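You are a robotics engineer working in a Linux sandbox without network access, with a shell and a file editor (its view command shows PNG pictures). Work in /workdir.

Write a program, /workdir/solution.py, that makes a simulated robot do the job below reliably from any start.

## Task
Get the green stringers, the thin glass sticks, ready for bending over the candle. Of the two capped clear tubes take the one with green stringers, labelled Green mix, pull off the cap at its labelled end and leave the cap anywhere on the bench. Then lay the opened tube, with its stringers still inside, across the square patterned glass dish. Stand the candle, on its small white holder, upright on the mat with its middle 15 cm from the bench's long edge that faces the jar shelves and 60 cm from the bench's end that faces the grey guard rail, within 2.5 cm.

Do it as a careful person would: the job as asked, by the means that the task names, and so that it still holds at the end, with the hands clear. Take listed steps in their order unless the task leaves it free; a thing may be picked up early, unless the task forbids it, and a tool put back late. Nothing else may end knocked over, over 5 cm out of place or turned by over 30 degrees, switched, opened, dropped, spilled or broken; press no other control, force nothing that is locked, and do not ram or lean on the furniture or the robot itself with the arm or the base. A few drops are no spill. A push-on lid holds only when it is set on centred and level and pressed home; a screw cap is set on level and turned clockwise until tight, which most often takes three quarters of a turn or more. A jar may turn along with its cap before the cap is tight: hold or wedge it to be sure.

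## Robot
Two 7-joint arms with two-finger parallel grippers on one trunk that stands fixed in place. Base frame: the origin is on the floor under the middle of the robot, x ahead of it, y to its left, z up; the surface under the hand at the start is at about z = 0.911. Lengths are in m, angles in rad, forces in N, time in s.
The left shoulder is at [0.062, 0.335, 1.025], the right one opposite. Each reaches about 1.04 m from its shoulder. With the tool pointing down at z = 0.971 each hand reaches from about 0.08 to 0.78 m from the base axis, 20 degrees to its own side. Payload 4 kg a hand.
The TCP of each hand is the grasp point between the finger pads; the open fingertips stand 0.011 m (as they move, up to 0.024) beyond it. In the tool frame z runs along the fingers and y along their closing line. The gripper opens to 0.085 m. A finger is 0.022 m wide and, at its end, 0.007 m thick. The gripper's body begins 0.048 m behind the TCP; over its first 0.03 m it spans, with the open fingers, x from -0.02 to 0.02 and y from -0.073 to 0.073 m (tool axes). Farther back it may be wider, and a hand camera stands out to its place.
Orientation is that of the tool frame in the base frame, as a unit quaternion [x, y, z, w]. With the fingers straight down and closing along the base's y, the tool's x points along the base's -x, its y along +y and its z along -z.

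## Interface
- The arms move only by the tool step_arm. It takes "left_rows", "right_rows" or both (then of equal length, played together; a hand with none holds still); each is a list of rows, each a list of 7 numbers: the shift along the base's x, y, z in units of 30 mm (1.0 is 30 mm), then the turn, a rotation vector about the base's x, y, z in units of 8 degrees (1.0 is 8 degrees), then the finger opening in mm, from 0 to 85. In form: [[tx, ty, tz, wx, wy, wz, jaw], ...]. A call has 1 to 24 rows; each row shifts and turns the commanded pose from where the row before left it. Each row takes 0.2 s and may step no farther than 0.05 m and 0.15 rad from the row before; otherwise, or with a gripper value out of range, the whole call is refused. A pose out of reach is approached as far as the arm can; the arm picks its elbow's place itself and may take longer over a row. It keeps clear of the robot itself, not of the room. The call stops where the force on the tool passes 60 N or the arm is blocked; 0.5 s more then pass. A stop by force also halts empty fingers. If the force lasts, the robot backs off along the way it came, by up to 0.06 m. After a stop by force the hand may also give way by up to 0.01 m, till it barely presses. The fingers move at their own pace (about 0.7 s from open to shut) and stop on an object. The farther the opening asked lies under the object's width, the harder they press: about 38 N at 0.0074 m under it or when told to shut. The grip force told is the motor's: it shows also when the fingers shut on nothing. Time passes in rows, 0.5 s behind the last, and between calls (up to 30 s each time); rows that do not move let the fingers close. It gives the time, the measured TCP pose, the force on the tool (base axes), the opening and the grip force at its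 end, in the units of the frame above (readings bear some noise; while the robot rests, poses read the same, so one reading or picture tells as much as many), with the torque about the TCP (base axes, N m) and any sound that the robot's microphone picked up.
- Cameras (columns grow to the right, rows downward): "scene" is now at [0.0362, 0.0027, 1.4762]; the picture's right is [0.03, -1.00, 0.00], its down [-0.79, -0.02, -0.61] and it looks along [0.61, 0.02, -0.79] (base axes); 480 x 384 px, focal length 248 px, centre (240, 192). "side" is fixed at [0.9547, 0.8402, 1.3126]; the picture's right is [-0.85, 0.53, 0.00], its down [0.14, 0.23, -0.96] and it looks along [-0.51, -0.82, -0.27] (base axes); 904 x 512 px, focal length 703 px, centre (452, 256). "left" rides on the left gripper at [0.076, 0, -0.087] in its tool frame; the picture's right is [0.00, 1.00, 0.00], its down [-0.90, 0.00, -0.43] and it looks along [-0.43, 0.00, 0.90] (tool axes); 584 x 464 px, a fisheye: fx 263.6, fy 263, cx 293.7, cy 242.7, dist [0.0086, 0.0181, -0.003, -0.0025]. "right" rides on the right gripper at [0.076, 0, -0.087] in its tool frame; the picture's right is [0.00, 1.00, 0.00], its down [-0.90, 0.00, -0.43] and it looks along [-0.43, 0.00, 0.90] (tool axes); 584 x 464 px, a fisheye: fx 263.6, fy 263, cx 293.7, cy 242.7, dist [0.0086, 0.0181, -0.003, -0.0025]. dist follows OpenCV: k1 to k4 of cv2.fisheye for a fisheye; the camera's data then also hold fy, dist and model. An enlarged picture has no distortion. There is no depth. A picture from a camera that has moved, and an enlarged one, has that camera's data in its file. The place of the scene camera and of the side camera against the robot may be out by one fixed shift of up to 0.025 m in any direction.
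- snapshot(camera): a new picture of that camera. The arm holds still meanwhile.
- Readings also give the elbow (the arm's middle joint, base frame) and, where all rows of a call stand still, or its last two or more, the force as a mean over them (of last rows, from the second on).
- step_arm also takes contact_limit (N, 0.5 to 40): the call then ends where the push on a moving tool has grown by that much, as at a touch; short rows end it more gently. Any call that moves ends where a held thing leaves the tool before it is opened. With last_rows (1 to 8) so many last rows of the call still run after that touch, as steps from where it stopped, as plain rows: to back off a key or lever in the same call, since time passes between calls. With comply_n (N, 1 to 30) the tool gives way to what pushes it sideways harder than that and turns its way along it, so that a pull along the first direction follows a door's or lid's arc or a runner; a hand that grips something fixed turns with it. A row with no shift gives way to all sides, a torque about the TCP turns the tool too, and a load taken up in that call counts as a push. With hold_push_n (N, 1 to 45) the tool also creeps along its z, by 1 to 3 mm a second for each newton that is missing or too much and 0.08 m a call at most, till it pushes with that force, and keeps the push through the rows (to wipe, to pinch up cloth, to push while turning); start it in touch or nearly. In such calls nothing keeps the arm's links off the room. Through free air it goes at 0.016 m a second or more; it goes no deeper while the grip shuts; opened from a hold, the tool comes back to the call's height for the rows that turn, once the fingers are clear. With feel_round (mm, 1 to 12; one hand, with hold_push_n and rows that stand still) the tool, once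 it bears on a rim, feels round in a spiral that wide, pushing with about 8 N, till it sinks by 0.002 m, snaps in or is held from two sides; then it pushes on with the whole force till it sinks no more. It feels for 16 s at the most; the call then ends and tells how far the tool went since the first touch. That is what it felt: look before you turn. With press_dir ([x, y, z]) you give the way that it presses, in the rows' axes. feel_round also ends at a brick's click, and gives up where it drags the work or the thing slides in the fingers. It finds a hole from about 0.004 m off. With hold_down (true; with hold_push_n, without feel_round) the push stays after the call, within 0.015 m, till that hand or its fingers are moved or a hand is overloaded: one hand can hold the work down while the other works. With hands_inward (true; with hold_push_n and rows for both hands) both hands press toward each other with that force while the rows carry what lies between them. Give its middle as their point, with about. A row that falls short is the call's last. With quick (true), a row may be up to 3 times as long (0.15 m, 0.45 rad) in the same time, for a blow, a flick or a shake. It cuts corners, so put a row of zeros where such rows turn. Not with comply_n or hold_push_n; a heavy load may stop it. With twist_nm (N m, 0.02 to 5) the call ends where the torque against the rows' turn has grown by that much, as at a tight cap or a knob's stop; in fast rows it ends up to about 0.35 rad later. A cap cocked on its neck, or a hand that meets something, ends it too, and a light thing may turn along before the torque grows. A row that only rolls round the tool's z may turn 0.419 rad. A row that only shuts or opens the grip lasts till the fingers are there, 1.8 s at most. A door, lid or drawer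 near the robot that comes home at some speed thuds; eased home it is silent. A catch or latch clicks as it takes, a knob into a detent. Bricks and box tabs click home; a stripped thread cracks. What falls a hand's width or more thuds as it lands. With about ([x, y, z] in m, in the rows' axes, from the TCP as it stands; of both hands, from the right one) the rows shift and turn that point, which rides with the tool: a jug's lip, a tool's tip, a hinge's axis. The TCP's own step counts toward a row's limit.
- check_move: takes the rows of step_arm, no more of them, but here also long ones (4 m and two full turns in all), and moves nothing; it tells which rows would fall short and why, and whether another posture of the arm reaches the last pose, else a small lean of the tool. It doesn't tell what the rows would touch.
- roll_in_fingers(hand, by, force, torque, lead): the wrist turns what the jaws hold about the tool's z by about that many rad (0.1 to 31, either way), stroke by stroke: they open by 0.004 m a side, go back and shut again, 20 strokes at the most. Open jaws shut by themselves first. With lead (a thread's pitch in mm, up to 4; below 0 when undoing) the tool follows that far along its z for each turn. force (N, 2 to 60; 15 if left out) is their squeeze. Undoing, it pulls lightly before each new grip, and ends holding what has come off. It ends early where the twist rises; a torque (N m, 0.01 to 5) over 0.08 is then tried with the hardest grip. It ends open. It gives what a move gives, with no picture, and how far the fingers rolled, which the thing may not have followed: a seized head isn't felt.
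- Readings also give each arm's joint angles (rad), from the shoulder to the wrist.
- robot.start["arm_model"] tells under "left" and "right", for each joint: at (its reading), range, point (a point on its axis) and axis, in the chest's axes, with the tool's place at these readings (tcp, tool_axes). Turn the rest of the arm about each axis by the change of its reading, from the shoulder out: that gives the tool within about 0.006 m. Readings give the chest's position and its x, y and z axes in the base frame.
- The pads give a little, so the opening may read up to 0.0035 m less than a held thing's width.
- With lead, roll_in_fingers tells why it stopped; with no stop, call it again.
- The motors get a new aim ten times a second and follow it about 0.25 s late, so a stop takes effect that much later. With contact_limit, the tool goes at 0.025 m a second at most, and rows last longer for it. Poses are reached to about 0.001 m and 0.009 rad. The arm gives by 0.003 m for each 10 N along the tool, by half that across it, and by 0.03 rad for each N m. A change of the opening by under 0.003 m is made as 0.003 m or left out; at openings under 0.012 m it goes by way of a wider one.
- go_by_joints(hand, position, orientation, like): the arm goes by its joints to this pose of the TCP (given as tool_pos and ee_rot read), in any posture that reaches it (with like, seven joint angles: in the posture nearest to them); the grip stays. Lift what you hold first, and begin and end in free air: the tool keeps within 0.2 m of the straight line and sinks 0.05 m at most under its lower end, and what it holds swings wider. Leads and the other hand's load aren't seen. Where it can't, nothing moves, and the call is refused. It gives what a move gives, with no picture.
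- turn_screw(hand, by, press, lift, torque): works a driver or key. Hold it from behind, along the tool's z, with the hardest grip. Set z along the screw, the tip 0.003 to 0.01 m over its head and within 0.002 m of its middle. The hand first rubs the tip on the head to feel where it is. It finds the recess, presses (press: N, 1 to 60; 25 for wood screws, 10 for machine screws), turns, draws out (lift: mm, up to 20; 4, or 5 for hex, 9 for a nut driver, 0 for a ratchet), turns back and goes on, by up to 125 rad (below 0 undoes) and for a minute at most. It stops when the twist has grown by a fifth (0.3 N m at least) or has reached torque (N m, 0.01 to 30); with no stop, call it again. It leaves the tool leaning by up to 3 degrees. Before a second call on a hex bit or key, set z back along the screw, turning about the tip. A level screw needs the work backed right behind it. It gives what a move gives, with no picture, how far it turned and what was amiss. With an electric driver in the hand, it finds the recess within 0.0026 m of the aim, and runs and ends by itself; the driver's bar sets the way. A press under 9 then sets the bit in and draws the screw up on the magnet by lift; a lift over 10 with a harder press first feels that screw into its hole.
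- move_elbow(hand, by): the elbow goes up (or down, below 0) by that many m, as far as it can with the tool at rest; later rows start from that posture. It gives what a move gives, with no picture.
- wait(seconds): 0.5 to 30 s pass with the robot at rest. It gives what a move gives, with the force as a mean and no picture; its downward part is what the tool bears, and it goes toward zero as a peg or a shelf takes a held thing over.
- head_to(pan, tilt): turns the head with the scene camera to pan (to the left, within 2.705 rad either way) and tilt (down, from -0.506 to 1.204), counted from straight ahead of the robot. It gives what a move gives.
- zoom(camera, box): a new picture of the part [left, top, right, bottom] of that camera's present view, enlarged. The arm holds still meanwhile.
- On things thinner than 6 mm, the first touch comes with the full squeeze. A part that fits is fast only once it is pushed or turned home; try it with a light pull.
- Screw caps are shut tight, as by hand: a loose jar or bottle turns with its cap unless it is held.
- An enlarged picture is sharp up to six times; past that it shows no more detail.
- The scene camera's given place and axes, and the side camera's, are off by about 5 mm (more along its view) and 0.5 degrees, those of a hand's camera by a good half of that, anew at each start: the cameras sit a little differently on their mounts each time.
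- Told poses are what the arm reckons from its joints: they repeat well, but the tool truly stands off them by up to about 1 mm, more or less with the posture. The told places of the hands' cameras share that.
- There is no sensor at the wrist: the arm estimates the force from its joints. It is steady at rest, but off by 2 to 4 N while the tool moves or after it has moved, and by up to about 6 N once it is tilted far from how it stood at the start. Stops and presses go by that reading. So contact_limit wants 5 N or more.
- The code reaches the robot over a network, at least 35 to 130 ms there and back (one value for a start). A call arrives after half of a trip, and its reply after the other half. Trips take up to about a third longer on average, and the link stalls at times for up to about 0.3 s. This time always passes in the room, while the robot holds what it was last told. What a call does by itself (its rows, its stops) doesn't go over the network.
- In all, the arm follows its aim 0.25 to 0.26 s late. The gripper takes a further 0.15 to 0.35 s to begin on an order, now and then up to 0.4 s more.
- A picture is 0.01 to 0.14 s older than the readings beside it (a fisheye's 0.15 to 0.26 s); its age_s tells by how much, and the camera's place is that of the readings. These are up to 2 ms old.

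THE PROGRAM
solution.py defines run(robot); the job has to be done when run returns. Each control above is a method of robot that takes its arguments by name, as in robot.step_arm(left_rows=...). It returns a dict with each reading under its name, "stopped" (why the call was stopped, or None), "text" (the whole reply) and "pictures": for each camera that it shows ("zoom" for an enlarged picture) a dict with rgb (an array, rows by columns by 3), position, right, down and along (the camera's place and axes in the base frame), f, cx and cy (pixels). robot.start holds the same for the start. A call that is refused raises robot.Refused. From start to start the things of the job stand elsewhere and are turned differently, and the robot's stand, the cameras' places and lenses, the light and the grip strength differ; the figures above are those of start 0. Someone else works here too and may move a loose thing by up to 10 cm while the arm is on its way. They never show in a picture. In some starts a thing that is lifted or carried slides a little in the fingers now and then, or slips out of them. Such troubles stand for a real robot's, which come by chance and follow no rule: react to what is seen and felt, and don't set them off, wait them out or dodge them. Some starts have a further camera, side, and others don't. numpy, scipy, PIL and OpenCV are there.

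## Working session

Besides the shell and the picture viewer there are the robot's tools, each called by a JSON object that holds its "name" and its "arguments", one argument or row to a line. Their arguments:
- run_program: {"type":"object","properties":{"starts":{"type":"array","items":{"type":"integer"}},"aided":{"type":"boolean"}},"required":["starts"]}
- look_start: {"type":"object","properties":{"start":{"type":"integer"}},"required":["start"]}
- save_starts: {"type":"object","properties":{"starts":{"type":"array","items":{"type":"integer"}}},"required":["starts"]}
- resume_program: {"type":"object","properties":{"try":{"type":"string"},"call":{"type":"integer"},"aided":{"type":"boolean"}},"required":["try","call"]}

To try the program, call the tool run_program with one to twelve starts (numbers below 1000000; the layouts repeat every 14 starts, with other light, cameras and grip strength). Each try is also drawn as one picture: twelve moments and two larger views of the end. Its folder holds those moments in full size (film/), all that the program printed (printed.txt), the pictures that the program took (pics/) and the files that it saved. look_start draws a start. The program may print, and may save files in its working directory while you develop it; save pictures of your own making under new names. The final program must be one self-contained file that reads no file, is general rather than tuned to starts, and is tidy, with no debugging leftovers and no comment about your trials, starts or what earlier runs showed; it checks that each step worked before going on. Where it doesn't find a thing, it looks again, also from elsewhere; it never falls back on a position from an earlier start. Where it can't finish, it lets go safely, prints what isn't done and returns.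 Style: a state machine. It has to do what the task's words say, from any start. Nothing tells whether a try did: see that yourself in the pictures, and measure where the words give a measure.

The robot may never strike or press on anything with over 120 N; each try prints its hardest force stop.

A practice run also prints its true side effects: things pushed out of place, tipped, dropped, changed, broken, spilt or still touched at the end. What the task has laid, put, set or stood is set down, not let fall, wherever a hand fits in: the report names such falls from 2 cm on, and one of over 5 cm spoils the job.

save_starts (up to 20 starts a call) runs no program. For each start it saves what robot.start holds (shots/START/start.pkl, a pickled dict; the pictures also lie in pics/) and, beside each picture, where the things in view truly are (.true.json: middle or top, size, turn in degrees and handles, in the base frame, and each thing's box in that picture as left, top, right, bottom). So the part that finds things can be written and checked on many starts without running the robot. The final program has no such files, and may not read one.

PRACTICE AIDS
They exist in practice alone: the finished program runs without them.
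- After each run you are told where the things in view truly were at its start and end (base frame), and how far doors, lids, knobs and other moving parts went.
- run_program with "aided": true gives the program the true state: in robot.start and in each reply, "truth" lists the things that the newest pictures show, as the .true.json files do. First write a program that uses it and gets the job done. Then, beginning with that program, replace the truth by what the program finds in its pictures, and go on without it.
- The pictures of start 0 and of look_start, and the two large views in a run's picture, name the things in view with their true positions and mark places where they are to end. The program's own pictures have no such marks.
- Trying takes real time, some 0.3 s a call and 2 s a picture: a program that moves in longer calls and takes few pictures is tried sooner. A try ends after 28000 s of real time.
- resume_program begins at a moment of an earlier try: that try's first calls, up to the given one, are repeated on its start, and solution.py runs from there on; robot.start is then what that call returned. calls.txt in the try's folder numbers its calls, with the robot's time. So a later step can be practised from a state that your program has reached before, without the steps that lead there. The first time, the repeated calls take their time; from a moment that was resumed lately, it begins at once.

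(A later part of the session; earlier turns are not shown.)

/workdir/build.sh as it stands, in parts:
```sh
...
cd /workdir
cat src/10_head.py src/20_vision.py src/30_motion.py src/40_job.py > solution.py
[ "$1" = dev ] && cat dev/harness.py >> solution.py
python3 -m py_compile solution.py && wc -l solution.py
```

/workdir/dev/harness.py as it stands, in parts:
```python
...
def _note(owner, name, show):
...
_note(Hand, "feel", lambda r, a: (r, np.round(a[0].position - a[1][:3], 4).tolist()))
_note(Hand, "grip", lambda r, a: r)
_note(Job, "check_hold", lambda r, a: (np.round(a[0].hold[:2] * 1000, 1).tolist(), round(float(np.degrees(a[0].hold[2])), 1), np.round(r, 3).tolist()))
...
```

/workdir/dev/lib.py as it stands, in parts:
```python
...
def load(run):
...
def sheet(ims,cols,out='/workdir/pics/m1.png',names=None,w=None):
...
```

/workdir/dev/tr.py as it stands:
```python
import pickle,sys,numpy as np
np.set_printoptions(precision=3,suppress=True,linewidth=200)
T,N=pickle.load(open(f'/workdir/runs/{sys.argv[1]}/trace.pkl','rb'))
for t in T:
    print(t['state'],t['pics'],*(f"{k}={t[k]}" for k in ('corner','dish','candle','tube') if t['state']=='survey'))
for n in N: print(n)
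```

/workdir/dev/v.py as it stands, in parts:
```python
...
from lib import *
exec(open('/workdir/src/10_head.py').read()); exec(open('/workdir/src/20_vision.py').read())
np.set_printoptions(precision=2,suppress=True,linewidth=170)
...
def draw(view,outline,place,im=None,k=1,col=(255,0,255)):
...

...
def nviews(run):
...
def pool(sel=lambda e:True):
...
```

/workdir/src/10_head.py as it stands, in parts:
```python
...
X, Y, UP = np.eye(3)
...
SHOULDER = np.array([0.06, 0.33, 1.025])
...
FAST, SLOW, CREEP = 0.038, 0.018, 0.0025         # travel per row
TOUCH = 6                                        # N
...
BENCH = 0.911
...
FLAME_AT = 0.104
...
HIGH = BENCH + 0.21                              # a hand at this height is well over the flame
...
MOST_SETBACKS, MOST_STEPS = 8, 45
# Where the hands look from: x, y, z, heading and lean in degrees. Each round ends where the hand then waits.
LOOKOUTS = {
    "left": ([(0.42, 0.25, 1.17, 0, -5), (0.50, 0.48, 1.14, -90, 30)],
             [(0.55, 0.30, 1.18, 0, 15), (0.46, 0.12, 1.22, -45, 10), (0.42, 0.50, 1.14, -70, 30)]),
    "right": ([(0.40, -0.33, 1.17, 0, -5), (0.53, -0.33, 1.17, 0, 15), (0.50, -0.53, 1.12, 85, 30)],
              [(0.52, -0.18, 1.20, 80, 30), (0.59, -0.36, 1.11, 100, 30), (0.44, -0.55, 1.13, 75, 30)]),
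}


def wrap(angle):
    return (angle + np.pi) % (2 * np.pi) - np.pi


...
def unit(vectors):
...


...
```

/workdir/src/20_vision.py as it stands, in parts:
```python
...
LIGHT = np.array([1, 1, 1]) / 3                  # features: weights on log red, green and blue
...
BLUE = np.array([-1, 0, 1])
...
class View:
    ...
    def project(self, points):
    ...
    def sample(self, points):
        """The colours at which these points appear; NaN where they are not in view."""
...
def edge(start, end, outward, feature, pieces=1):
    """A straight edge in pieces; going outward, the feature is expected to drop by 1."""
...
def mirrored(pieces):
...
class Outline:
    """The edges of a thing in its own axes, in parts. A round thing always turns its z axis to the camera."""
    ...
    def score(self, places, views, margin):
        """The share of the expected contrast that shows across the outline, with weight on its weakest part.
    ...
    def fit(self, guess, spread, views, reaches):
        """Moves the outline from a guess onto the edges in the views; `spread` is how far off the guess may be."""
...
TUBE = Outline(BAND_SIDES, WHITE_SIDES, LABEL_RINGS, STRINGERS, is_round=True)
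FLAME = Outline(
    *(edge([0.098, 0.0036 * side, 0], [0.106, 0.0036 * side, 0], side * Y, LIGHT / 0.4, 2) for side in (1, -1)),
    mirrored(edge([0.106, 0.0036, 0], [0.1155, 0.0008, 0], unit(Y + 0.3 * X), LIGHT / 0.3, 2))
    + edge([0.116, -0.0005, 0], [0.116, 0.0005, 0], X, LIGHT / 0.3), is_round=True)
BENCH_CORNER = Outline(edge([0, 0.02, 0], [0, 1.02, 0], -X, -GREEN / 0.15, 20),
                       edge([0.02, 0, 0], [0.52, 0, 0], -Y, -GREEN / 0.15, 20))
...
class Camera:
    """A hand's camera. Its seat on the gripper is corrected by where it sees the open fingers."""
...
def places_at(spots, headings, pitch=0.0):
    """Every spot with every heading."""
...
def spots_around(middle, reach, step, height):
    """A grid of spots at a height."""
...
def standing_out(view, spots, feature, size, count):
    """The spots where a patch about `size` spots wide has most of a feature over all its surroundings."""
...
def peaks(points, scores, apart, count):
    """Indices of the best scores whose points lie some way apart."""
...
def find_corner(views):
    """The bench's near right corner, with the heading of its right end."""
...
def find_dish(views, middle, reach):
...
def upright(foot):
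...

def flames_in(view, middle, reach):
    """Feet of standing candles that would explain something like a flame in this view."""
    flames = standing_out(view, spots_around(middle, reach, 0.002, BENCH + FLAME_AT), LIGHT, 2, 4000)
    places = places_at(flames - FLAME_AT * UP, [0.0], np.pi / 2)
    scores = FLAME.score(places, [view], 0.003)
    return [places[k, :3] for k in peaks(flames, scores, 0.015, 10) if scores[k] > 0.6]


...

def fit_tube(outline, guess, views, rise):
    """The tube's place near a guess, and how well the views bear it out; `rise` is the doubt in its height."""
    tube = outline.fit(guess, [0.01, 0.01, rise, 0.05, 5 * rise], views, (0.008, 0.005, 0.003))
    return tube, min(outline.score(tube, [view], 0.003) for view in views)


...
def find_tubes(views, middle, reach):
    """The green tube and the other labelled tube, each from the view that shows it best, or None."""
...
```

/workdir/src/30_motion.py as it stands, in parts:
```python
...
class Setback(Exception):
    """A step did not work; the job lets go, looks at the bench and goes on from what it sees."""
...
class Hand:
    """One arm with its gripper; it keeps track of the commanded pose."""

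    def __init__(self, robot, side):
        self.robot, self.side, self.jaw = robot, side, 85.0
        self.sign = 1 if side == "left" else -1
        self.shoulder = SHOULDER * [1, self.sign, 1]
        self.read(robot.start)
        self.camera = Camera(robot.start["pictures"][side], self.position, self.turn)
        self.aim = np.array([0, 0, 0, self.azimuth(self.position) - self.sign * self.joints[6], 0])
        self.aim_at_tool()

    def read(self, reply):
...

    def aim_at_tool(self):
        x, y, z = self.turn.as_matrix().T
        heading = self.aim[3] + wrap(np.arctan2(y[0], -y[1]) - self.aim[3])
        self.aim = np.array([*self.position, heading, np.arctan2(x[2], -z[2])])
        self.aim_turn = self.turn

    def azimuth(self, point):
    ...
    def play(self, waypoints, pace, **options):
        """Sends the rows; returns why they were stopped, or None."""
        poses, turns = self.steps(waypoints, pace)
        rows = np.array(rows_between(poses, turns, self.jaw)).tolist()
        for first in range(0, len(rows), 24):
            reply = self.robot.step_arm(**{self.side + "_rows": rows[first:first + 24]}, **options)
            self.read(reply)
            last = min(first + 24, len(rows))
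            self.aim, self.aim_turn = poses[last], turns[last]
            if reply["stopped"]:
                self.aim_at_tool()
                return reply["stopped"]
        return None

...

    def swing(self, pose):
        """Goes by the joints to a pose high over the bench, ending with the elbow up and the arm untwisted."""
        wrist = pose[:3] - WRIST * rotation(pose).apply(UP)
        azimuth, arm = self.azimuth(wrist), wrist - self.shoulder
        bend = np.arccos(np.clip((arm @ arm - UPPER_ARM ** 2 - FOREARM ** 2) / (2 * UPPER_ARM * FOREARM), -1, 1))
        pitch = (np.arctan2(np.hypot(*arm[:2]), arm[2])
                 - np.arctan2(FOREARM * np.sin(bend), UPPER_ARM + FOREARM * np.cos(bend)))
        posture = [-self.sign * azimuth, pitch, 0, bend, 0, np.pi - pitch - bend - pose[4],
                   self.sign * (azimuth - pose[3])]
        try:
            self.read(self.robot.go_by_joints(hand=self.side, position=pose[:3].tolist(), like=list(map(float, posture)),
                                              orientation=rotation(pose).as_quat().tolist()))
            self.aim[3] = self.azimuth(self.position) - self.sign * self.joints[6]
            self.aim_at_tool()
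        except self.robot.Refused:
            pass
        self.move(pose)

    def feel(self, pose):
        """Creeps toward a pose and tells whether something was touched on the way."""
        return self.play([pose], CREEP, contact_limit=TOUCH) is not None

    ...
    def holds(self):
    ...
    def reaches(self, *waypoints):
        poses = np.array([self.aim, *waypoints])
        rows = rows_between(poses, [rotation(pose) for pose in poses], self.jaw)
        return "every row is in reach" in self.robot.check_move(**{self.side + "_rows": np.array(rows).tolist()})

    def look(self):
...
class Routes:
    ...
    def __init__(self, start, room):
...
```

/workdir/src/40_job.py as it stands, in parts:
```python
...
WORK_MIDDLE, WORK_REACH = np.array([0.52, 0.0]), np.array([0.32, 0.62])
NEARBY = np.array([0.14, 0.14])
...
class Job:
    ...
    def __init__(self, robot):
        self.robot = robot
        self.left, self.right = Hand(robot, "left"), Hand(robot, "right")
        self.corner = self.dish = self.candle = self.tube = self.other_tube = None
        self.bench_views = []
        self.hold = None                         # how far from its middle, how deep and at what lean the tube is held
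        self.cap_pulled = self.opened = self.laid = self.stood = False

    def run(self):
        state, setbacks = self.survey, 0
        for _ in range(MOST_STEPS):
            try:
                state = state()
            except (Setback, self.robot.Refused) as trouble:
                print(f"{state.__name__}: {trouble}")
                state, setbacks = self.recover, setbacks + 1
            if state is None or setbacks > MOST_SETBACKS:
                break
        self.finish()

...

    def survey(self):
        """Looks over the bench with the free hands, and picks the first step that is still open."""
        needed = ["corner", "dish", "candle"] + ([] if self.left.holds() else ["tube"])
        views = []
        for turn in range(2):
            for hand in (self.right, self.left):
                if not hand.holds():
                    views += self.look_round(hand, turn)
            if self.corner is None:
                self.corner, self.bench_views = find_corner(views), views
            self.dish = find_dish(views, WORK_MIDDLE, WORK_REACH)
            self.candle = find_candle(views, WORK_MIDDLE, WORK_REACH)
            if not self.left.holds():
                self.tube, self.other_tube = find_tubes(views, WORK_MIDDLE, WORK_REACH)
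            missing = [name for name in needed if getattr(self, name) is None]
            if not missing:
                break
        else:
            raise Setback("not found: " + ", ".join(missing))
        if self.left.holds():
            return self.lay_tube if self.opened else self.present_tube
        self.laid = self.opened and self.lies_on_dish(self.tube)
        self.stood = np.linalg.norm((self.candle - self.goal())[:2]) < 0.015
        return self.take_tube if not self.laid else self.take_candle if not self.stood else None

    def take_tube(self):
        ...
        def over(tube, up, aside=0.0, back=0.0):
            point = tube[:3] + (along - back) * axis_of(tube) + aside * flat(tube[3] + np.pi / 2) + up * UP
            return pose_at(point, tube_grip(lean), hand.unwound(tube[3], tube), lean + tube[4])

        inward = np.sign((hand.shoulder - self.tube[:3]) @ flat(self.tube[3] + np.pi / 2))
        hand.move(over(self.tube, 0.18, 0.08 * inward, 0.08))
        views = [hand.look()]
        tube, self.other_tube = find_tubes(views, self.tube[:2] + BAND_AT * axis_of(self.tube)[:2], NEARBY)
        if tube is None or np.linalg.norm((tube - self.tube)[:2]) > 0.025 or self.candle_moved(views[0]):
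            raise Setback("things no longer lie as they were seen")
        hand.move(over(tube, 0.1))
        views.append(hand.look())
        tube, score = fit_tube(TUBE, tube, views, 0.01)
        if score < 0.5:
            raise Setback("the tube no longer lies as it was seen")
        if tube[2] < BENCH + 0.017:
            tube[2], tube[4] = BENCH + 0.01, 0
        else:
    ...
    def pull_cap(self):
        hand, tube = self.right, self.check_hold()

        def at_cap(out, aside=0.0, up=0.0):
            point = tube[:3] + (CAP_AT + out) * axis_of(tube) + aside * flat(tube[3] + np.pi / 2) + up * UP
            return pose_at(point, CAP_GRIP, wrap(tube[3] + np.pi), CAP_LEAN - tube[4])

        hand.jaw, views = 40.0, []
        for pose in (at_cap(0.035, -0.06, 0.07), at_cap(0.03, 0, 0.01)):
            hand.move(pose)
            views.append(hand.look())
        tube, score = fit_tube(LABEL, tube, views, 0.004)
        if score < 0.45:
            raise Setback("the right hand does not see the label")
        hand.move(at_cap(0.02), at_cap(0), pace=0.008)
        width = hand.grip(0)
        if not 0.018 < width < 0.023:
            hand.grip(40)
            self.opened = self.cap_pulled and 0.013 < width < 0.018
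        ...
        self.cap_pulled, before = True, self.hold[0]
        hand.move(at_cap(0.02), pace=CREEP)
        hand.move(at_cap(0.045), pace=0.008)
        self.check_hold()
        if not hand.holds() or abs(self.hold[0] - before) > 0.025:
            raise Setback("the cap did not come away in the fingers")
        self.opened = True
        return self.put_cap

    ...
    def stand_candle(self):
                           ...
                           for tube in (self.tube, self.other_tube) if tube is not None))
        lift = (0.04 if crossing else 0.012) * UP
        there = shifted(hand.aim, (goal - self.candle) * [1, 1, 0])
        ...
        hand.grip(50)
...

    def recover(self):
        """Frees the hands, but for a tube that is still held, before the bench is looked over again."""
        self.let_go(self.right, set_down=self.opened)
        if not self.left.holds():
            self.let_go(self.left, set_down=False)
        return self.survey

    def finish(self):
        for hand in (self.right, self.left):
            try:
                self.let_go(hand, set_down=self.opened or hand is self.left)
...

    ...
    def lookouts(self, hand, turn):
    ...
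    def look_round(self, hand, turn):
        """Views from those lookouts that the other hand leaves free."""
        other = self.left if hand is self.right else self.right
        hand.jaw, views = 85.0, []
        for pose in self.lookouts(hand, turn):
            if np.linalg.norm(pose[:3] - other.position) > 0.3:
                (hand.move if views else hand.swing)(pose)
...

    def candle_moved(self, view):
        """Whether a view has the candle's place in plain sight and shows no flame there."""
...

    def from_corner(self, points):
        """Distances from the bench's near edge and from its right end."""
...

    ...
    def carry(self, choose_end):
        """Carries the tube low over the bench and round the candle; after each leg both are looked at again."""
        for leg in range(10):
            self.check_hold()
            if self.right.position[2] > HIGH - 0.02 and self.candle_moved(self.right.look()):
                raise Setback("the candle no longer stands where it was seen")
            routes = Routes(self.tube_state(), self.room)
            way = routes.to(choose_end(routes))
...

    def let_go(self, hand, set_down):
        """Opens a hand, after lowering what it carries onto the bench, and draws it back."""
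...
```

View /workdir/pics/m1.png

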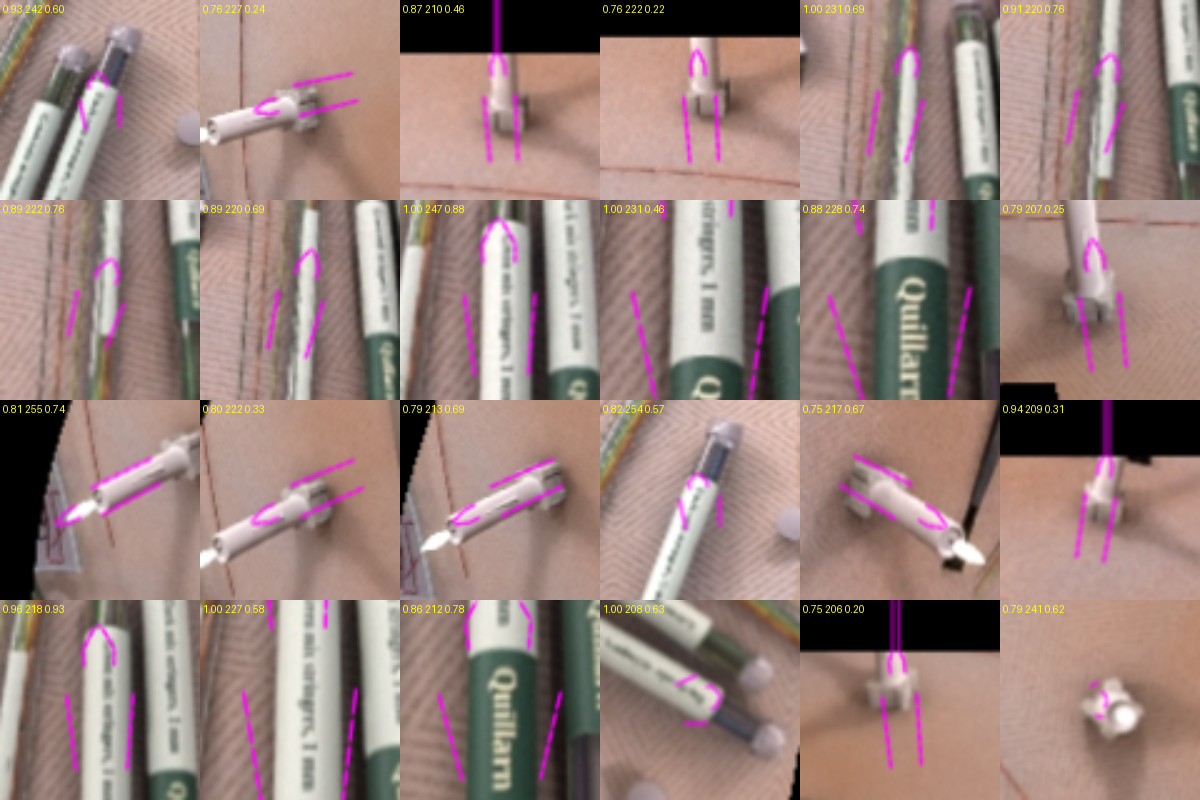

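```bash
cd /workdir && cat > dev/t10.py <<'EOF'
exec(open('/workdir/dev/v.py').read())
import warnings; warnings.simplefilter('ignore')
P=[];E=[];Q=[]
zs=np.arange(0.078,0.124,0.003)
for e in pool(lambda e:e['tag'] in('survey','take_candle','take_tube')):
    v=e['view']; K=e['K']+[0,0.002,0]
    p=FLAME.fit(upright(K),[0.004,0.004,0.001,0,0],[v],(0.006,0.004,0.003)); s=FLAME.score(p,[v],0.003)
    if s<0: continue
    pr=v.sample(p[:3]+zs[:,None]*UP)@LIGHT; P.append(pr-np.nanmax(pr)); d=v.position-K-0.1*UP; E.append(np.degrees(np.arctan2(d[2],np.hypot(*d[:2]))))
P=np.array(P);E=np.array(E); print(zs*1000)
for a,b in((0,35),(35,45),(45,60),(60,90)):
    m=(E>=a)&(E<b); print(a,b,m.sum()); print(np.nanpercentile(P[m],[5,50,95],axis=0))
EOF
python3 dev/t10.py
```

```text
[ 78.  81.  84.  87.  90.  93.  96.  99. 102. 105. 108. 111. 114. 117. 120. 123.]
0 35 31
[[-0.43 -0.41 -0.38 -0.58 -1.42 -0.31 -0.02 -0.01 -0.01 -0.01 -0.03 -0.1  -0.34 -1.07 -0.95 -0.88]
 [-0.25 -0.25 -0.29 -0.42 -0.6  -0.06 -0.   -0.   -0.   -0.   -0.   -0.01 -0.11 -0.58 -0.66 -0.65]
 [-0.15 -0.16 -0.17 -0.29 -0.16 -0.    0.    0.   -0.    0.    0.    0.   -0.   -0.44 -0.46 -0.44]]
35 45 39
[[-0.38 -0.36 -0.4  -0.77 -0.93 -0.17 -0.01 -0.01 -0.01 -0.01 -0.01 -0.06 -0.38 -1.07 -1.29 -1.02]
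 [-0.28 -0.27 -0.29 -0.47 -0.5  -0.02 -0.   -0.   -0.   -0.   -0.   -0.   -0.06 -0.53 -0.61 -0.61]
 [-0.15 -0.18 -0.18 -0.32 -0.15 -0.    0.    0.    0.    0.    0.    0.   -0.   -0.32 -0.39 -0.37]]
45 60 27
[[-0.43 -0.39 -0.43 -0.72 -0.65 -0.05 -0.01 -0.01 -0.01 -0.01 -0.02 -0.06 -0.25 -0.58 -0.65 -0.63]
 [-0.32 -0.3  -0.32 -0.52 -0.23 -0.01 -0.   -0.   -0.   -0.   -0.   -0.01 -0.08 -0.41 -0.47 -0.47]
 [-0.16 -0.14 -0.19 -0.37 -0.07  0.    0.    0.    0.    0.    0.   -0.   -0.03 -0.34 -0.4  -0.4 ]]
60 90 6
[[-0.32 -0.37 -0.32 -0.24 -0.07 -0.02 -0.03 -0.05 -0.08 -0.12 -0.19 -0.27 -0.37 -0.53 -0.62 -0.69]
 [-0.16 -0.11 -0.12 -0.08 -0.01 -0.01 -0.01 -0.01 -0.   -0.01 -0.01 -0.06 -0.23 -0.42 -0.54 -0.57]
 [ 0.   -0.   -0.   -0.   -0.01 -0.   -0.   -0.   -0.    0.   -0.   -0.02 -0.14 -0.34 -0.39 -0.42]]
```

```bash
cd /workdir && cat > dev/t9.py <<'EOF'
exec(open('/workdir/dev/v.py').read())
import warnings; warnings.simplefilter('ignore')
FE=(*(edge([0.098, 0.0036 * side, 0], [0.106, 0.0036 * side, 0], side * Y, LIGHT / 0.35, 2) for side in (1, -1)),
    mirrored(edge([0.106, 0.0036, 0], [0.1155, 0.0008, 0], unit(Y + 0.3 * X), LIGHT / 0.3, 2))
    + edge([0.116, -0.0005, 0], [0.116, 0.0005, 0], X, LIGHT / 0.3))
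WICK=mirrored(edge([0.0935,0,0],[0.0935,0.003,0],-1.8*X,LIGHT/0.25))
SH=mirrored(edge([0.028,0.0087,0],[0.084,0.0087,0],1.3*Y,BLUE/0.06,6))
O={'wick':Outline(*FE,WICK,is_round=True),'shaft':Outline(SH,is_round=True),'all':Outline(*FE,WICK,SH,is_round=True)}
Tr=[];Fa=[];ims=[];nm=[];miss=[]
for n,e in enumerate(pool(lambda e:e['tag'] in('survey','take_candle','take_tube'))):
    v=e['view']; got=False
    flames = standing_out(v, spots_around([0.52,0],[0.32,0.62], 0.002, BENCH + FLAME_AT), LIGHT, 2, 4000)
    places = places_at(flames - FLAME_AT * UP, [0.0], np.pi / 2); sc=O['all'].score(places,[v],0.003)
    for k in peaks(flames,sc,0.015,6):
        p=places[k]; f=p[:3]; body=v.sample(f+np.linspace(0.03,0.08,8)[:,None]*UP); fl=v.sample(f+np.linspace(0.097,0.108,4)[:,None]*UP)
        row=[sc[k],np.exp(fl).min()-16,O['wick'].score(p,[v],0.003),O['shaft'].score(p,[v],0.003),np.nanstd(body@LIGHT)]
        if np.linalg.norm(f-e['K'])<0.012: Tr.append(row); got=True
        else:
            Fa.append(row)
            if row[0]>0.6 and row[1]>190 and len(ims)<18:
                im=draw(v,O['all'],p); ims.append(cv2.resize(cv2.getRectSubPix(im,(80,80),tuple(map(float,v.project(f+0.08*UP)))),None,fx=2.5,fy=2.5)); nm.append('%.2f %d %.2f %.2f %.2f'%tuple(row))
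    if not got and FLAME.score(upright(e['K']+[0,0.002,0]),[v],0.003)>0: miss.append((e['id'],e['tag']))
Tr,Fa=np.array(Tr),np.array(Fa); print(len(Tr),len(Fa),'missed',miss)
print(np.nanpercentile(Tr,[0,2,10,50,98,100],axis=0)); print(np.nanpercentile(Fa,[0,50,90,98,100],axis=0))
for a,b,c in((0.6,0,9),(0.6,190,9),(0.6,200,9),(0.7,200,9),(0.8,200,9),(0.6,200,0.17),(0.7,200,0.17)): print(a,b,c,[int(((X[:,0]>a)&(X[:,1]>b)&(X[:,4]<c)).sum()) for X in(Tr,Fa)])
sheet(ims,6,names=nm)
EOF
python3 dev/t9.py
```

```text
114 1164 missed []
[[  0.3   99.43   0.44   0.     0.01]
 [  0.42 165.52   0.49   0.22   0.01]
 [  0.61 215.1    0.77   0.46   0.02]
 [  0.9  247.48   0.95   0.94   0.04]
 [  1.   254.68   1.     1.     0.24]
 [  1.   255.     1.     1.     0.29]]
[[  0.2    7.51   0.15  -0.07   0.  ]
 [  0.46 129.43   0.55   0.39   0.14]
 [  0.7  206.3    0.78   0.92   0.34]
 [  0.85 226.38   0.88   1.     0.56]
 [  0.94 253.09   1.     1.     0.87]]
0.6 0 9 [103, 251]
0.6 190 9 [103, 86]
0.6 200 9 [102, 61]
0.7 200 9 [92, 26]
0.8 200 9 [83, 12]
0.6 200 0.17 [91, 47]
0.7 200 0.17 [81, 21]
```

View /workdir/pics/m1.png

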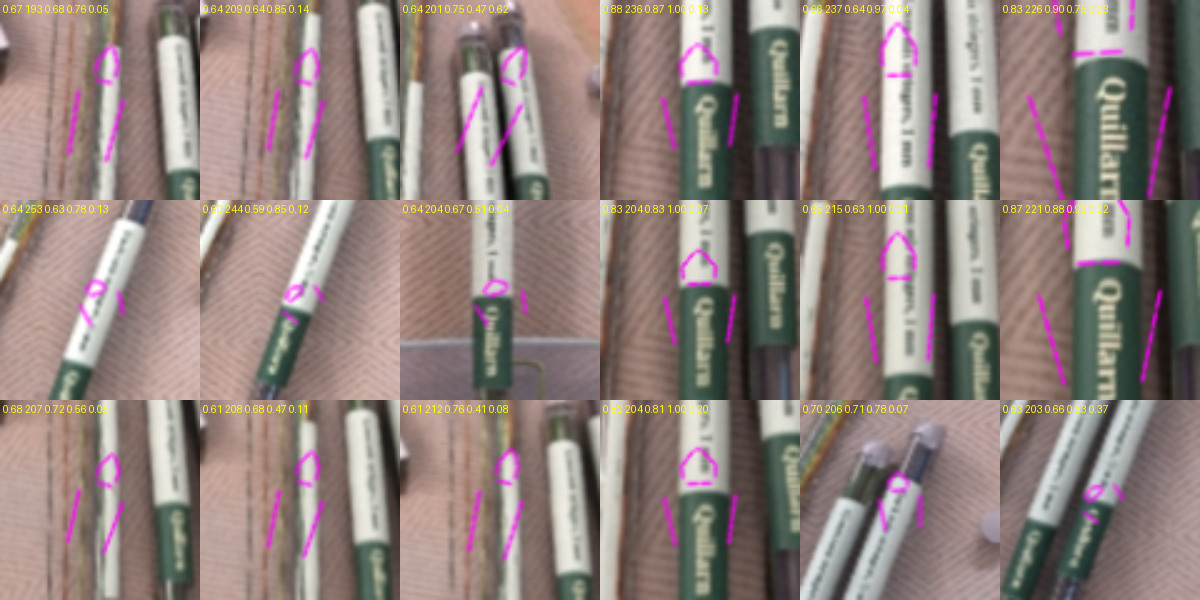

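```bash
cd /workdir && cat > dev/t9.py <<'EOF'
exec(open('/workdir/dev/v.py').read())
import warnings; warnings.simplefilter('ignore')
FE=(*(edge([0.098, 0.0036 * side, 0], [0.106, 0.0036 * side, 0], side * Y, LIGHT / 0.3, 2)
   + edge([0.106, 0.0036*side, 0], [0.1155, 0.0008*side, 0], unit(side*Y + 0.3 * X), LIGHT / 0.3, 2) for side in (1, -1)),
     mirrored(edge([0.1155, 0, 0], [0.1155, 0.001, 0], 1.8*X, LIGHT / 0.25)))
WICK=mirrored(edge([0.0935,0,0],[0.0935,0.003,0],-1.8*X,LIGHT/0.25))
SH=mirrored(edge([0.028,0.0087,0],[0.084,0.0087,0],1.3*Y,BLUE/0.05,6))
O={'wick':Outline(*FE,WICK,is_round=True),'shaft':Outline(SH,is_round=True),'all':Outline(*FE,WICK,SH,is_round=True)}
Tr=[];Fa=[];ims=[];nm=[];miss=[]
for n,e in enumerate(pool(lambda e:e['tag'] in('survey','take_candle') or e['side']=='right')):
    v=e['view']; got=False; top=np.nanpercentile(v.colours@LIGHT,90)
    flames = standing_out(v, spots_around([0.52,0],[0.32,0.62], 0.002, BENCH + FLAME_AT), LIGHT, 2, 4000)
    places = places_at(flames - FLAME_AT * UP, [0.0], np.pi / 2); sc=O['all'].score(places,[v],0.003)
    for k in peaks(flames,sc,0.015,6):
        p=places[k]; f=p[:3]; body=v.sample(f+np.linspace(0.03,0.08,8)[:,None]*UP)@LIGHT; fl=v.sample(f+np.linspace(0.099,0.108,4)[:,None]*UP)@LIGHT
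        row=[sc[k],fl.min()-top,np.nanmin(body)-fl.mean(),np.nanmean(body)-fl.mean(),np.nanstd(body)]
        if np.linalg.norm(f-e['K'])<0.012: Tr.append(row); got=True
        else:
            Fa.append(row)
            if row[0]>0.65 and row[1]>0.15 and row[3]>-0.7 and len(ims)<18:
                im=draw(v,O['all'],p); ims.append(cv2.resize(cv2.getRectSubPix(im,(80,80),tuple(map(float,v.project(f+0.08*UP)))),None,fx=2.5,fy=2.5)); nm.append(e['tag'][:8]+' %.2f %.2f %.2f %.2f'%tuple(row[:4]))
    if not got and FLAME.score(upright(e['K']+[0,0.002,0]),[v],0.003)>0: miss.append((e['id'],e['tag']))
Tr,Fa=np.array(Tr),np.array(Fa); print(len(Tr),len(Fa),'missed',miss)
print(np.nanpercentile(Tr,[0,2,10,50,98,100],axis=0)); print(np.nanpercentile(Fa,[0,50,90,98,100],axis=0))
for a,b,c in((0.6,-9,-9),(0.6,0.15,-9),(0.6,0.15,-0.7),(0.7,0.15,-0.7),(0.7,0.25,-0.7),(0.8,0.15,-0.7),(0.6,0.3,-0.7)): print(a,b,c,[int(((X[:,0]>a)&(X[:,1]>b)&(X[:,3]>c)).sum()) for X in(Tr,Fa)])
if ims: sheet(ims,6,names=nm)
EOF
python3 dev/t9.py
```

```text
127 1013 missed [('012_start3:15', 'survey'), ('013_start8:12', 'pull_cap')]
[[ 0.34  0.02 -1.11 -0.73  0.01]
 [ 0.36  0.06 -1.04 -0.52  0.01]
 [ 0.62  0.2  -0.73 -0.45  0.02]
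 [ 0.9   0.33 -0.35 -0.27  0.04]
 [ 1.    0.43 -0.19 -0.09  0.24]
 [ 1.    0.45 -0.06 -0.03  0.29]]
[[ 0.21 -1.75 -2.04 -1.91  0.  ]
 [ 0.43 -0.2  -0.57 -0.3   0.13]
 [ 0.67  0.2  -0.14  0.02  0.32]
 [ 0.81  0.31  0.02  0.21  0.46]
 [ 0.96  0.42  0.49  0.92  0.77]]
0.6 -9 -9 [116, 204]
0.6 0.15 -9 [113, 73]
0.6 0.15 -0.7 [113, 64]
0.7 0.15 -0.7 [103, 23]
0.7 0.25 -0.7 [97, 8]
0.8 0.15 -0.7 [89, 12]
0.6 0.3 -0.7 [88, 13]
```

```bash
cd /workdir && cat > solution.py <<'EOF'
def run(robot):
    def go(rows, **k):
        r = robot.step_arm(right_rows=rows, **k)
        t = r["text"]
        print(r["right_tool_pos"], r["right_ee_rot"], r["stopped"], "|", [p for p in t.split("\n") if ":" not in p or "short" in p or "reach" in p])
    go([[1.2, -0.3, 0, 0, 0, 0, 85]] * 16)
    go([[-1, 0, 0, 0, 0, 0, 85]])
    go([[-1, 0, 0, 0, 0, 0, 85]] * 2)
    go([[-1, 0, 0, 0, 0, 0, 85]] * 6)
    go([[0, 0, 0, 0, 0, -1, 85]] * 24)
    go([[0, 0, 0, 0, 0, -1, 85]] * 24)
    go([[0, 0, 0, 0, 0, 1, 85]] * 2)
    print(robot.check_move(right_rows=[[1, 0, 0, 0, 0, 0, 85]]))
EOF
```

```text
(no output)
```

{"name": "run_program", "arguments": {
  "starts": [0],
  "aided": true
}}

```text
start 0: the program ran to its end; ended at 18 s after 8 calls; force stops 0; side effects: none; picture: runs/014_start0/film.png
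truly, at the start (base frame, m): stringer tube middle [0.508, -0.226, 0.921], turned 69.0 degrees; fused glass dish middle [0.447, 0.27, 0.923], turned -1.0 degrees; kiln post middle [0.524, 0.05, 0.92], turned 87.0 degrees; mesh mat top [0.55, 0.01, 0.911], turned 90.0 degrees; stringer section middle [0.444, 0.139, 0.912], turned to -0.0 degrees (shut 0.0, open 135.0); candle middle [0.524, 0.052, 0.968], turned 90.0 degrees; stringer section middle [0.477, 0.134, 0.912], turned to -0.0 degrees (shut 0.0, open 135.0); stringer section middle [0.509, 0.129, 0.912], turned to -0.0 degrees (shut 0.0, open 135.0); stringer section middle [0.541, 0.124, 0.912], turned to -0.0 degrees (shut 0.0, open 135.0); tweezers middle [0.457, -0.064, 0.912], turned -6.0 degrees; tweezers arm middle [0.469, -0.065, 0.916], turned to -0.0 degrees (shut 0.0, open 4.0); glass stringer middle [0.573, 0.119, 0.912], turned -9.0 degrees; stringer section middle [0.491, -0.161, 0.914], turned to 0.0 degrees (shut 0.0, open 135.0); stringer bundle middle [0.506, -0.226, 0.92], turned 69.0 degrees; stringer tube middle [0.517, -0.258, 0.921], turned 70.0 degrees; stringer section middle [0.606, 0.114, 0.912], turned to -0.0 degrees (shut 0.0, open 135.0)
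truly, at the end (base frame, m): stringer tube middle [0.508, -0.226, 0.921], turned 69.0 degrees; fused glass dish middle [0.447, 0.27, 0.923], turned -1.0 degrees; kiln post middle [0.524, 0.05, 0.92], turned 87.0 degrees; mesh mat top [0.55, 0.01, 0.911], turned 90.0 degrees; stringer section middle [0.444, 0.139, 0.912], turned to -0.0 degrees (shut 0.0, open 135.0); candle middle [0.524, 0.052, 0.968], turned 90.0 degrees; stringer section middle [0.477, 0.134, 0.912], turned to -0.0 degrees (shut 0.0, open 135.0); stringer section middle [0.509, 0.129, 0.912], turned to -0.0 degrees (shut 0.0, open 135.0); stringer section middle [0.541, 0.124, 0.912], turned to -0.0 degrees (shut 0.0, open 135.0); tweezers middle [0.457, -0.064, 0.912], turned -6.0 degrees; tweezers arm middle [0.469, -0.065, 0.916], turned to -0.0 degrees (shut 0.0, open 4.0); glass stringer middle [0.573, 0.119, 0.912], turned -9.0 degrees; stringer tube middle [0.517, -0.258, 0.921], turned 70.0 degrees; stringer section middle [0.606, 0.114, 0.912], turned to -0.0 degrees (shut 0.0, open 135.0); stringer bundle middle [0.506, -0.226, 0.92], turned 69.0 degrees; stringer bundle middle [0.516, -0.258, 0.92], turned 70.0 degrees
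truly, parts that move: stringer section turns from 0 (shut) to 135 (open) degrees: -0 at the start, -0 to -0 on the way, -0 at the end; stringer section turns from 0 (shut) to 135 (open) degrees: -0 at the start, -0 to -0 on the way, -0 at the end; stringer section turns from 0 (shut) to 135 (open) degrees: -0 at the start, -0 to -0 on the way, -0 at the end; stringer section turns from 0 (shut) to 135 (open) degrees: -0 at the start, -0 to -0 on the way, -0 at the end; tweezers arm turns from 0 (shut) to 4 (open) degrees: -0 at the start, -0 to -0 on the way, -0 at the end; stringer section turns from 0 (shut) to 135 (open) degrees: 0 at the start, 0 to 0 on the way, 0 at the end; stringer section turns from 0 (shut) to 135 (open) degrees: -0 at the start, -0 to -0 on the way, -0 at the end; stringer section turns from 0 (shut) to 135 (open) degrees: -0 at the start, -0 to -0 on the way, -0 at the end
ch', 'every row is in reach': '', 'truth': [{'name': 'stringer tube', 'centre': [0.508, -0.226, 0.921], 'size': [0.02, 0.02, 0.447], 'yaw': 69.0, 'tilt': 90, 'foot_top_z': [0.911, 0.93]}, {'name': 'fused glass dish', 'centre': [0.447, 0.27, 0.923], 'size': [0.179, 0.181, 0.025], 'yaw': -1.0, 'tilt': 0, 'foot_top_z': [0.911, 0.936]}, {'name': 'kiln post', 'centre': [0.524, 0.05, 0.92], 'size': [0.028, 0.028, 0.019], 'yaw': 87.0, 'tilt': 0, 'foot_top_z': [0.911, 0.93]}, {'name': 'mesh mat', 'top': [0.55, 0.01, 0.911], 'size': [0.84, 0.48], 'yaw': 90.0}, {'name': 'stringer section', 'centre': [0.444, 0.139, 0.912], 'moves': 'turns', 'axis': [0.0, 0.0, 1.0], 'pivot': [0.46, 0.137, 0.912], 'now': -0.0, 'shut_open': [0.0, 135.0]}, {'name': 'candle', 'centre': [0.524, 0.052, 0.968], 'size': [0.021, 0.017, 0.076], 'yaw': 90.0, 'tilt': 0, 'foot_top_z': [0.93, 1.006]}, {'name': 'stringer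 section', 'centre': [0.477, 0.134, 0.912], 'moves': 'turns', 'axis': [0.0, 0.0, 1.0], 'pivot': [0.493, 0.131, 0.912], 'now': -0.0, 'shut_open': [0.0, 135.0]}, {'name': 'stringer section', 'centre': [0.509, 0.129, 0.912], 'moves': 'turns', 'axis': [0.0, 0.0, 1.0], 'pivot': [0.525, 0.126, 0.912], 'now': -0.0, 'shut_open': [0.0, 135.0]}, {'name': 'stringer section', 'centre': [0.541, 0.124, 0.912], 'moves': 'turns', 'axis': [0.0, 0.0, 1.0], 'pivot': [0.557, 0.121, 0.912], 'now': -0.0, 'shut_open': [0.0, 135.0]}, {'name': 'tweezers', 'centre': [0.457, -0.064, 0.912], 'size': [0.159, 0.018, 0.002], 'yaw': -6.0, 'tilt': 0, 'foot_top_z': [0.911, 0.913]}, {'name': 'tweezers arm', 'centre': [0.469, -0.065, 0.916], 'moves': 'turns', 'axis': [0.1, 0.99, 0.0], 'pivot': [0.423, -0.061, 0.913], 'now': -0.0, 'shut_open': [0.0, 4.0]}, {'name': 'glass stringer', 'centre': [0.573, 0.119, 0.912], 'size': [0.034, 0.002, 0.002], 'yaw': -9.0, 'tilt': 0, 'foot_top_z': [0.911, 0.912]}, {'name': 'stringer tube', 'centre': [0.517, -0.258, 0.921], 'size': [0.02, 0.02, 0.447], 'yaw': 70.0, 'tilt': 90, 'foot_top_z': [0.911, 0.93]}, {'name': 'stringer section', 'centre': [0.606, 0.114, 0.912], 'moves': 'turns', 'axis': [0.0, 0.0, 1.0], 'pivot': [0.59, 0.116, 0.912], 'now': -0.0, 'shut_open': [0.0, 135.0]}, {'name': 'stringer bundle', 'centre': [0.506, -0.226, 0.92], 'size': [0.012, 0.012, 0.43], 'yaw': 69.0, 'tilt': 90, 'foot_top_z': [0.914, 0.926]}, {'name': 'stringer bundle', 'centre': [0.516, -0.258, 0.92], 'size': [0.012, 0.012, 0.43], 'yaw': 70.0, 'tilt': 90, 'foot_top_z': [0.914, 0.926]}], 'pictures': {}}
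```

```bash
cd /workdir && cut -c1-420 runs/014_start0/printed.txt
```

```text
[0.5731, -0.2597, 1.2078] [0.0, 1.0, 0.001, 0.0] None | ['right hand out of reach, approached as far as the arm can: row 8 (row 8: joint 6 at its end (1 is at the shoulder); short by 0.036 m and 0.0 rad)']
[0.5429, -0.2597, 1.2074] [0.0, 1.0, 0.0, 0.003] None | []
[0.4831, -0.2592, 1.2076] [0.0, 1.0, 0.0, 0.004] None | []
[0.3026, -0.2595, 1.2076] [0.0, 1.0, 0.0, 0.004] None | []
[0.3034, -0.2596, 1.208] [0.995, -0.104, -0.004, -0.001] None | []
[0.3029, -0.2596, 1.2081] [0.209, 0.978, -0.001, 0.001] None | []
[0.3035, -0.2593, 1.208] [0.066, 0.998, 0.0, 0.002] None | []
{'stopped': None, 'text': 'every row is in reach', 'every row is in reach': '', 'truth': [{'name': 'stringer tube', 'centre': [0.508, -0.226, 0.921], 'size': [0.02, 0.02, 0.447], 'yaw': 69.0, 'tilt': 90, 'foot_top_z': [0.911, 0.93]}, {'name': 'fused glass dish', 'centre': [0.447, 0.27, 0.923], 'size': [0.179, 0.181, 0.025], 'yaw': -1.0, 'tilt': 0, 'foot_top_z': [0.911, 0.936]}, {'name': 'kiln post', 'centre': [0.524,
```

```bash
cd /workdir && python3 - <<'EOF'
def sub(path,old,new):
    s=open(path).read(); assert s.count(old)==1,(path,old[:60],s.count(old)); open(path,'w').write(s.replace(old,new))
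def between(path,a,b,new):
    s=open(path).read(); i=s.index(a); j=s.index(b,i); open(path,'w').write(s[:i]+new+s[j:])
H='src/10_head.py'; V='src/20_vision.py'; M='src/30_motion.py'; J='src/40_job.py'
between(H,'LOOKOUTS = {','\n\ndef wrap','''LOOKOUTS = {
    "left": ([(0.42, 0.27, 1.19, 0, -5), (0.50, 0.48, 1.18, -62, 42)],
             [(0.53, 0.30, 1.20, 0, 15), (0.38, 0.16, 1.22, -30, 25), (0.42, 0.50, 1.20, -55, 42)]),
    "right": ([(0.40, -0.33, 1.18, 0, -5), (0.52, -0.30, 1.20, 0, 15), (0.58, -0.50, 1.18, 62, 42)],
              [(0.50, -0.20, 1.21, 60, 30), (0.38, -0.52, 1.20, 55, 42), (0.58, -0.50, 1.18, 62, 42)]),
}
''')
between(V,'FLAME = Outline(','BENCH_CORNER =','''FLAME_SIDES = [edge([0.098, 0.0036 * side, 0], [0.106, 0.0036 * side, 0], side * Y, LIGHT / 0.3, 2)
               + edge([0.106, 0.0036 * side, 0], [0.1155, 0.0008 * side, 0], unit(side * Y + 0.3 * X), LIGHT / 0.3, 2)
               for side in (1, -1)]
FLAME_TIP = edge([0.116, -0.0005, 0], [0.116, 0.0005, 0], 1.5 * X, LIGHT / 0.25)
WICK = edge([0.0935, -0.003, 0], [0.0935, 0.003, 0], -1.8 * X, LIGHT / 0.25, 2)
SHAFT = mirrored(edge([0.028, 0.0087, 0], [0.084, 0.0087, 0], 1.3 * Y, BLUE / 0.05, 6))
FLAME = Outline(*FLAME_SIDES, FLAME_TIP, is_round=True)
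CANDLE = Outline(*FLAME_SIDES, FLAME_TIP, WICK, SHAFT, is_round=True)
''')
between(V,'def flames_in','def fit_tube','''def candles_in(view, middle, reach):
    """Feet and scores of standing candles that would explain something bright and flame-like in this view."""
    flames = standing_out(view, spots_around(middle, reach, 0.002, BENCH + FLAME_AT), LIGHT, 2, 4000)
    places = places_at(flames - FLAME_AT * UP, [0.0], np.pi / 2)
    bright = view.sample(flames) @ LIGHT > np.nanpercentile(view.colours @ LIGHT, 90) + 0.12
    scores = CANDLE.score(places, [view], 0.003) * bright
    return [(places[k, :3], scores[k]) for k in peaks(flames, scores, 0.015, 6) if scores[k] > 0.55]


def find_candle(views, middle, reach):
    """The foot of the standing candle. Two views must agree on it, and views that fail to show it count against it."""
    sightings = [(view, *sighting) for view in views for sighting in candles_in(view, middle, reach)]
    best, candle = 0.45, None
    for _, foot, _ in sightings:
        agreeing = {view: score for view, other, score in sightings[::-1] if np.linalg.norm(other - foot) < 0.014}
        support = sum(agreeing.get(view, 0) - 0.45 for view in views
                      if CANDLE.score(upright(foot), [view], 0.003) > -1)
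        if len(agreeing) > 1 and support > best:
            best = support
            candle = FLAME.fit(upright(foot), [0.01, 0.01, 0.001, 0, 0], list(agreeing), (0.007, 0.004, 0.003))[:3]
    return candle


''')

between(M,'    def __init__(self, robot, side):','    def aim_at_tool','''    def __init__(self, robot, side, both):
        self.robot, self.side, self.both, self.jaw = robot, side, both, 85.0
        self.sign = 1 if side == "left" else -1
        self.shoulder = SHOULDER * [1, self.sign, 1]
        both.append(self)
        self.read(robot.start)
        self.camera = Camera(robot.start["pictures"][side], self.position, self.turn)
        self.aim = np.array([0, 0, 0, self.azimuth(self.position) - self.sign * self.joints[6], 0])
        self.aim_at_tool()

    def read(self, reply):
        for hand in self.both:
            hand.position = np.array(reply[hand.side + "_tool_pos"])
            hand.turn = Rotation.from_quat(reply[hand.side + "_ee_rot"])
            hand.width = reply[hand.side + "_grip_width"]
            hand.joints = np.array(reply[hand.side + "_joint angles"])

''')
between(M,'            if reply["stopped"]:','    def swing','''            if reply["stopped"] or "out of reach" in reply["text"]:
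                self.aim_at_tool()
                return reply["stopped"] or "the pose is out of reach"
        return ""

    def move(self, *waypoints, pace=FAST):
        """Goes through free air and makes sure that the last pose is reached."""
        stopped = self.play(waypoints, pace)
        if stopped:
            raise Setback(f"the {self.side} arm was stopped: {stopped}")
        if np.linalg.norm(self.position - self.aim[:3]) > 0.008 or (self.turn * self.aim_turn.inv()).magnitude() > 0.08:
            raise Setback(f"the {self.side} arm fell short of its pose")

''')
sub(M,'''"""Sends the rows; returns why they were stopped, or None."""''','''"""Sends the rows; returns why they were stopped, if they were."""''')
sub(M,'return self.play([pose], CREEP, contact_limit=TOUCH) is not None','return "force" in self.play([pose], CREEP, contact_limit=TOUCH)')
sub(M,'''        return "every row is in reach" in self.robot.check_move(**{self.side + "_rows": np.array(rows).tolist()})''',
'''        reply = self.robot.check_move(**{self.side + "_rows": np.array(rows).tolist()})
        return "every row is in reach" in reply["text"]''')

sub(J,'''        self.robot = robot
        self.left, self.right = Hand(robot, "left"), Hand(robot, "right")
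''','''        self.robot, self.hands, self.setbacks = robot, [], 0
        self.left, self.right = Hand(robot, "left", self.hands), Hand(robot, "right", self.hands)
''')
between(J,'        state, setbacks = self.survey, 0','        self.finish()','''        state = self.survey
        for _ in range(MOST_STEPS):
            try:
                state = state()
            except (Setback, self.robot.Refused) as trouble:
                print(f"{state.__name__}: {trouble}")
                state = self.recover
                self.setbacks += 1
            if state is None or self.setbacks > MOST_SETBACKS:
                break
''')
between(J,'    def survey(self):','        self.laid = self.opened and','''    def survey(self):
        """Looks over the bench with both hands, and picks the first step that is still open."""
        views = []
        for turn in range(2):
            views += self.look_round(self.right, turn) + self.look_round(self.left, turn)
            if self.corner is None:
                self.corner, self.bench_views = find_corner(views), views[:]
            self.dish = find_dish(views, WORK_MIDDLE, WORK_REACH)
            self.candle = find_candle(views, WORK_MIDDLE, WORK_REACH)
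            self.tube, self.other_tube = find_tubes(views, WORK_MIDDLE, WORK_REACH)
            missing = [name for name in ("corner", "dish", "candle", "tube") if getattr(self, name) is None]
            if not missing:
                break
        else:
            raise Setback("not found: " + ", ".join(missing))
''')
sub(J,'''> 0.025 or self.candle_moved(views[0]):
            raise Setback("things no longer lie as they were seen")''','''> 0.025:
            raise Setback("the tube no longer lies where it was seen")''')
sub(J,'''        hand.move(at_cap(0.02), pace=CREEP)
        hand.move(at_cap(0.045), pace=0.008)
''','''        if hand.play([at_cap(0.03)], CREEP):
            raise Setback("the pull on the cap was stopped")
        hand.move(at_cap(0.045), pace=0.005)
''')
sub(J,"lift = (0.04 if crossing else 0.012) * UP","lift = (0.035 if crossing else 0.008) * UP")
between(J,'    def recover(self):','    def finish','''    def recover(self):
        """Frees the hands for a new survey. A tube that is still held is kept, unless setbacks keep coming."""
        self.let_go(self.right, set_down=self.opened)
        if self.left.holds() and self.setbacks % 3:
            self.right.swing(self.lookouts(self.right, 0)[-1])
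            return self.lay_tube if self.opened else self.present_tube
        self.let_go(self.left, set_down=True)
        return self.survey

''')
between(J,'    def candle_moved','    def from_corner','''    def watch_candle(self):
        """The waiting right hand follows the candle if someone has moved it."""
        view = self.right.look()
        feet = [foot for foot, _ in candles_in(view, self.candle, NEARBY)]
        if feet and np.linalg.norm(feet - self.candle, axis=1).min() > 0.02:
            candle = find_candle([view] + self.look_round(self.right, 1), self.candle, NEARBY)
            self.candle = self.candle if candle is None else candle

''')
sub(J,'''            if self.right.position[2] > HIGH - 0.02 and self.candle_moved(self.right.look()):
                raise Setback("the candle no longer stands where it was seen")
''','''            self.watch_candle()
''')
sub(J,"        for leg in range(10):\n","        for _ in range(10):\n")
sub(J,'''        hand.jaw, views = 85.0, []
        for pose in self.lookouts(hand, turn):
            if np.linalg.norm(pose[:3] - other.position) > 0.3:''','''        hand.jaw, views = 85.0, []
        for pose in self.lookouts(hand, turn):
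            if np.linalg.norm((pose[:3] - other.position)[:2]) > 0.25:''')
s=open('dev/harness.py').read()
s=s.replace('_note(Hand, "grip"','_note(Hand, "move", lambda r, a: (round(1000 * float(np.linalg.norm(a[0].position - a[0].aim[:3])), 1), round(float((a[0].turn * a[0].aim_turn.inv()).magnitude()), 3)))\n_note(Job, "watch_candle", lambda r, a: np.round(a[0].candle, 3).tolist())\n_note(Hand, "grip"')
open('dev/harness.py','w').write(s)
sub('dev/tr.py',"for n in N: print(n)","for n in N:\n    if n[2]!='move' or n[3][0]>2.5 or n[3][1]>0.02: print(n)")
EOF
./build.sh dev
cat > dev/t11.py <<'EOF'
exec(open('/workdir/dev/v.py').read())
import os
for run in sorted(r for r in os.listdir('/workdir/runs') if r>=sys.argv[1] and os.path.exists(f'/workdir/runs/{r}/log.pkl')):
    L=nviews(run); T,N=pickle.load(open(f'/workdir/runs/{run}/trace.pkl','rb')); a=0; out=[]
    for t in T:
        V=L[a:t['pics']]; a=t['pics']
        if t['state'] not in('survey','take_candle') or len(V)<2: continue
        K=[x['centre'] for e in V for x in e['truth'] if x['name']=='kiln post']
        if not K: continue
        V=V[:5] if t['state']=='survey' else V[:2]; t0=time.time()
        c=find_candle([e['view'] for e in V],*(([0.52,0],[0.32,0.62]) if t['state']=='survey' else (K[0],[0.14,0.14])))
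        out.append(t['state'][0]+str(len(V))+':'+('None' if c is None else '%d,%d'%tuple((c[:2]-K[0][:2])*1000)))
    print(run,*out)
EOF
python3 dev/t11.py 011
```

```text
1038 solution.py
011_start0 s5:1,4 t2:-1,4 s5:1,4
011_start3 s5:1,2 s5:1,4 t2:0,5 s5:1,3
012_start10 s5:0,3 t2:0,3 s5:2,5
012_start3 s5:1,3 s5:1,4 t2:0,5 s5:1,2
012_start8 s5:3,1 s5:3,2
012_start9 s5:0,3 t2:0,3 s5:0,3
013_start1 s5:None t2:0,3 s5:0,2
013_start11 s5:0,4 s4:None s4:None s4:None s4:None s4:None s4:None s4:None s4:None
013_start12 s5:1,2 t2:-1,3 s5:1,2
013_start13 s5:0,4 s4:None s4:None s4:None s4:None s4:None s4:None s4:None
013_start17 s5:1,4 t2:-1,4 s5:2,2
013_start8 s5:3,0 t2:0,4 s5:1,0 t2:0,6 s5:1,0 t2:-1,6 s5:1,0 t2:None s5:2,0
```

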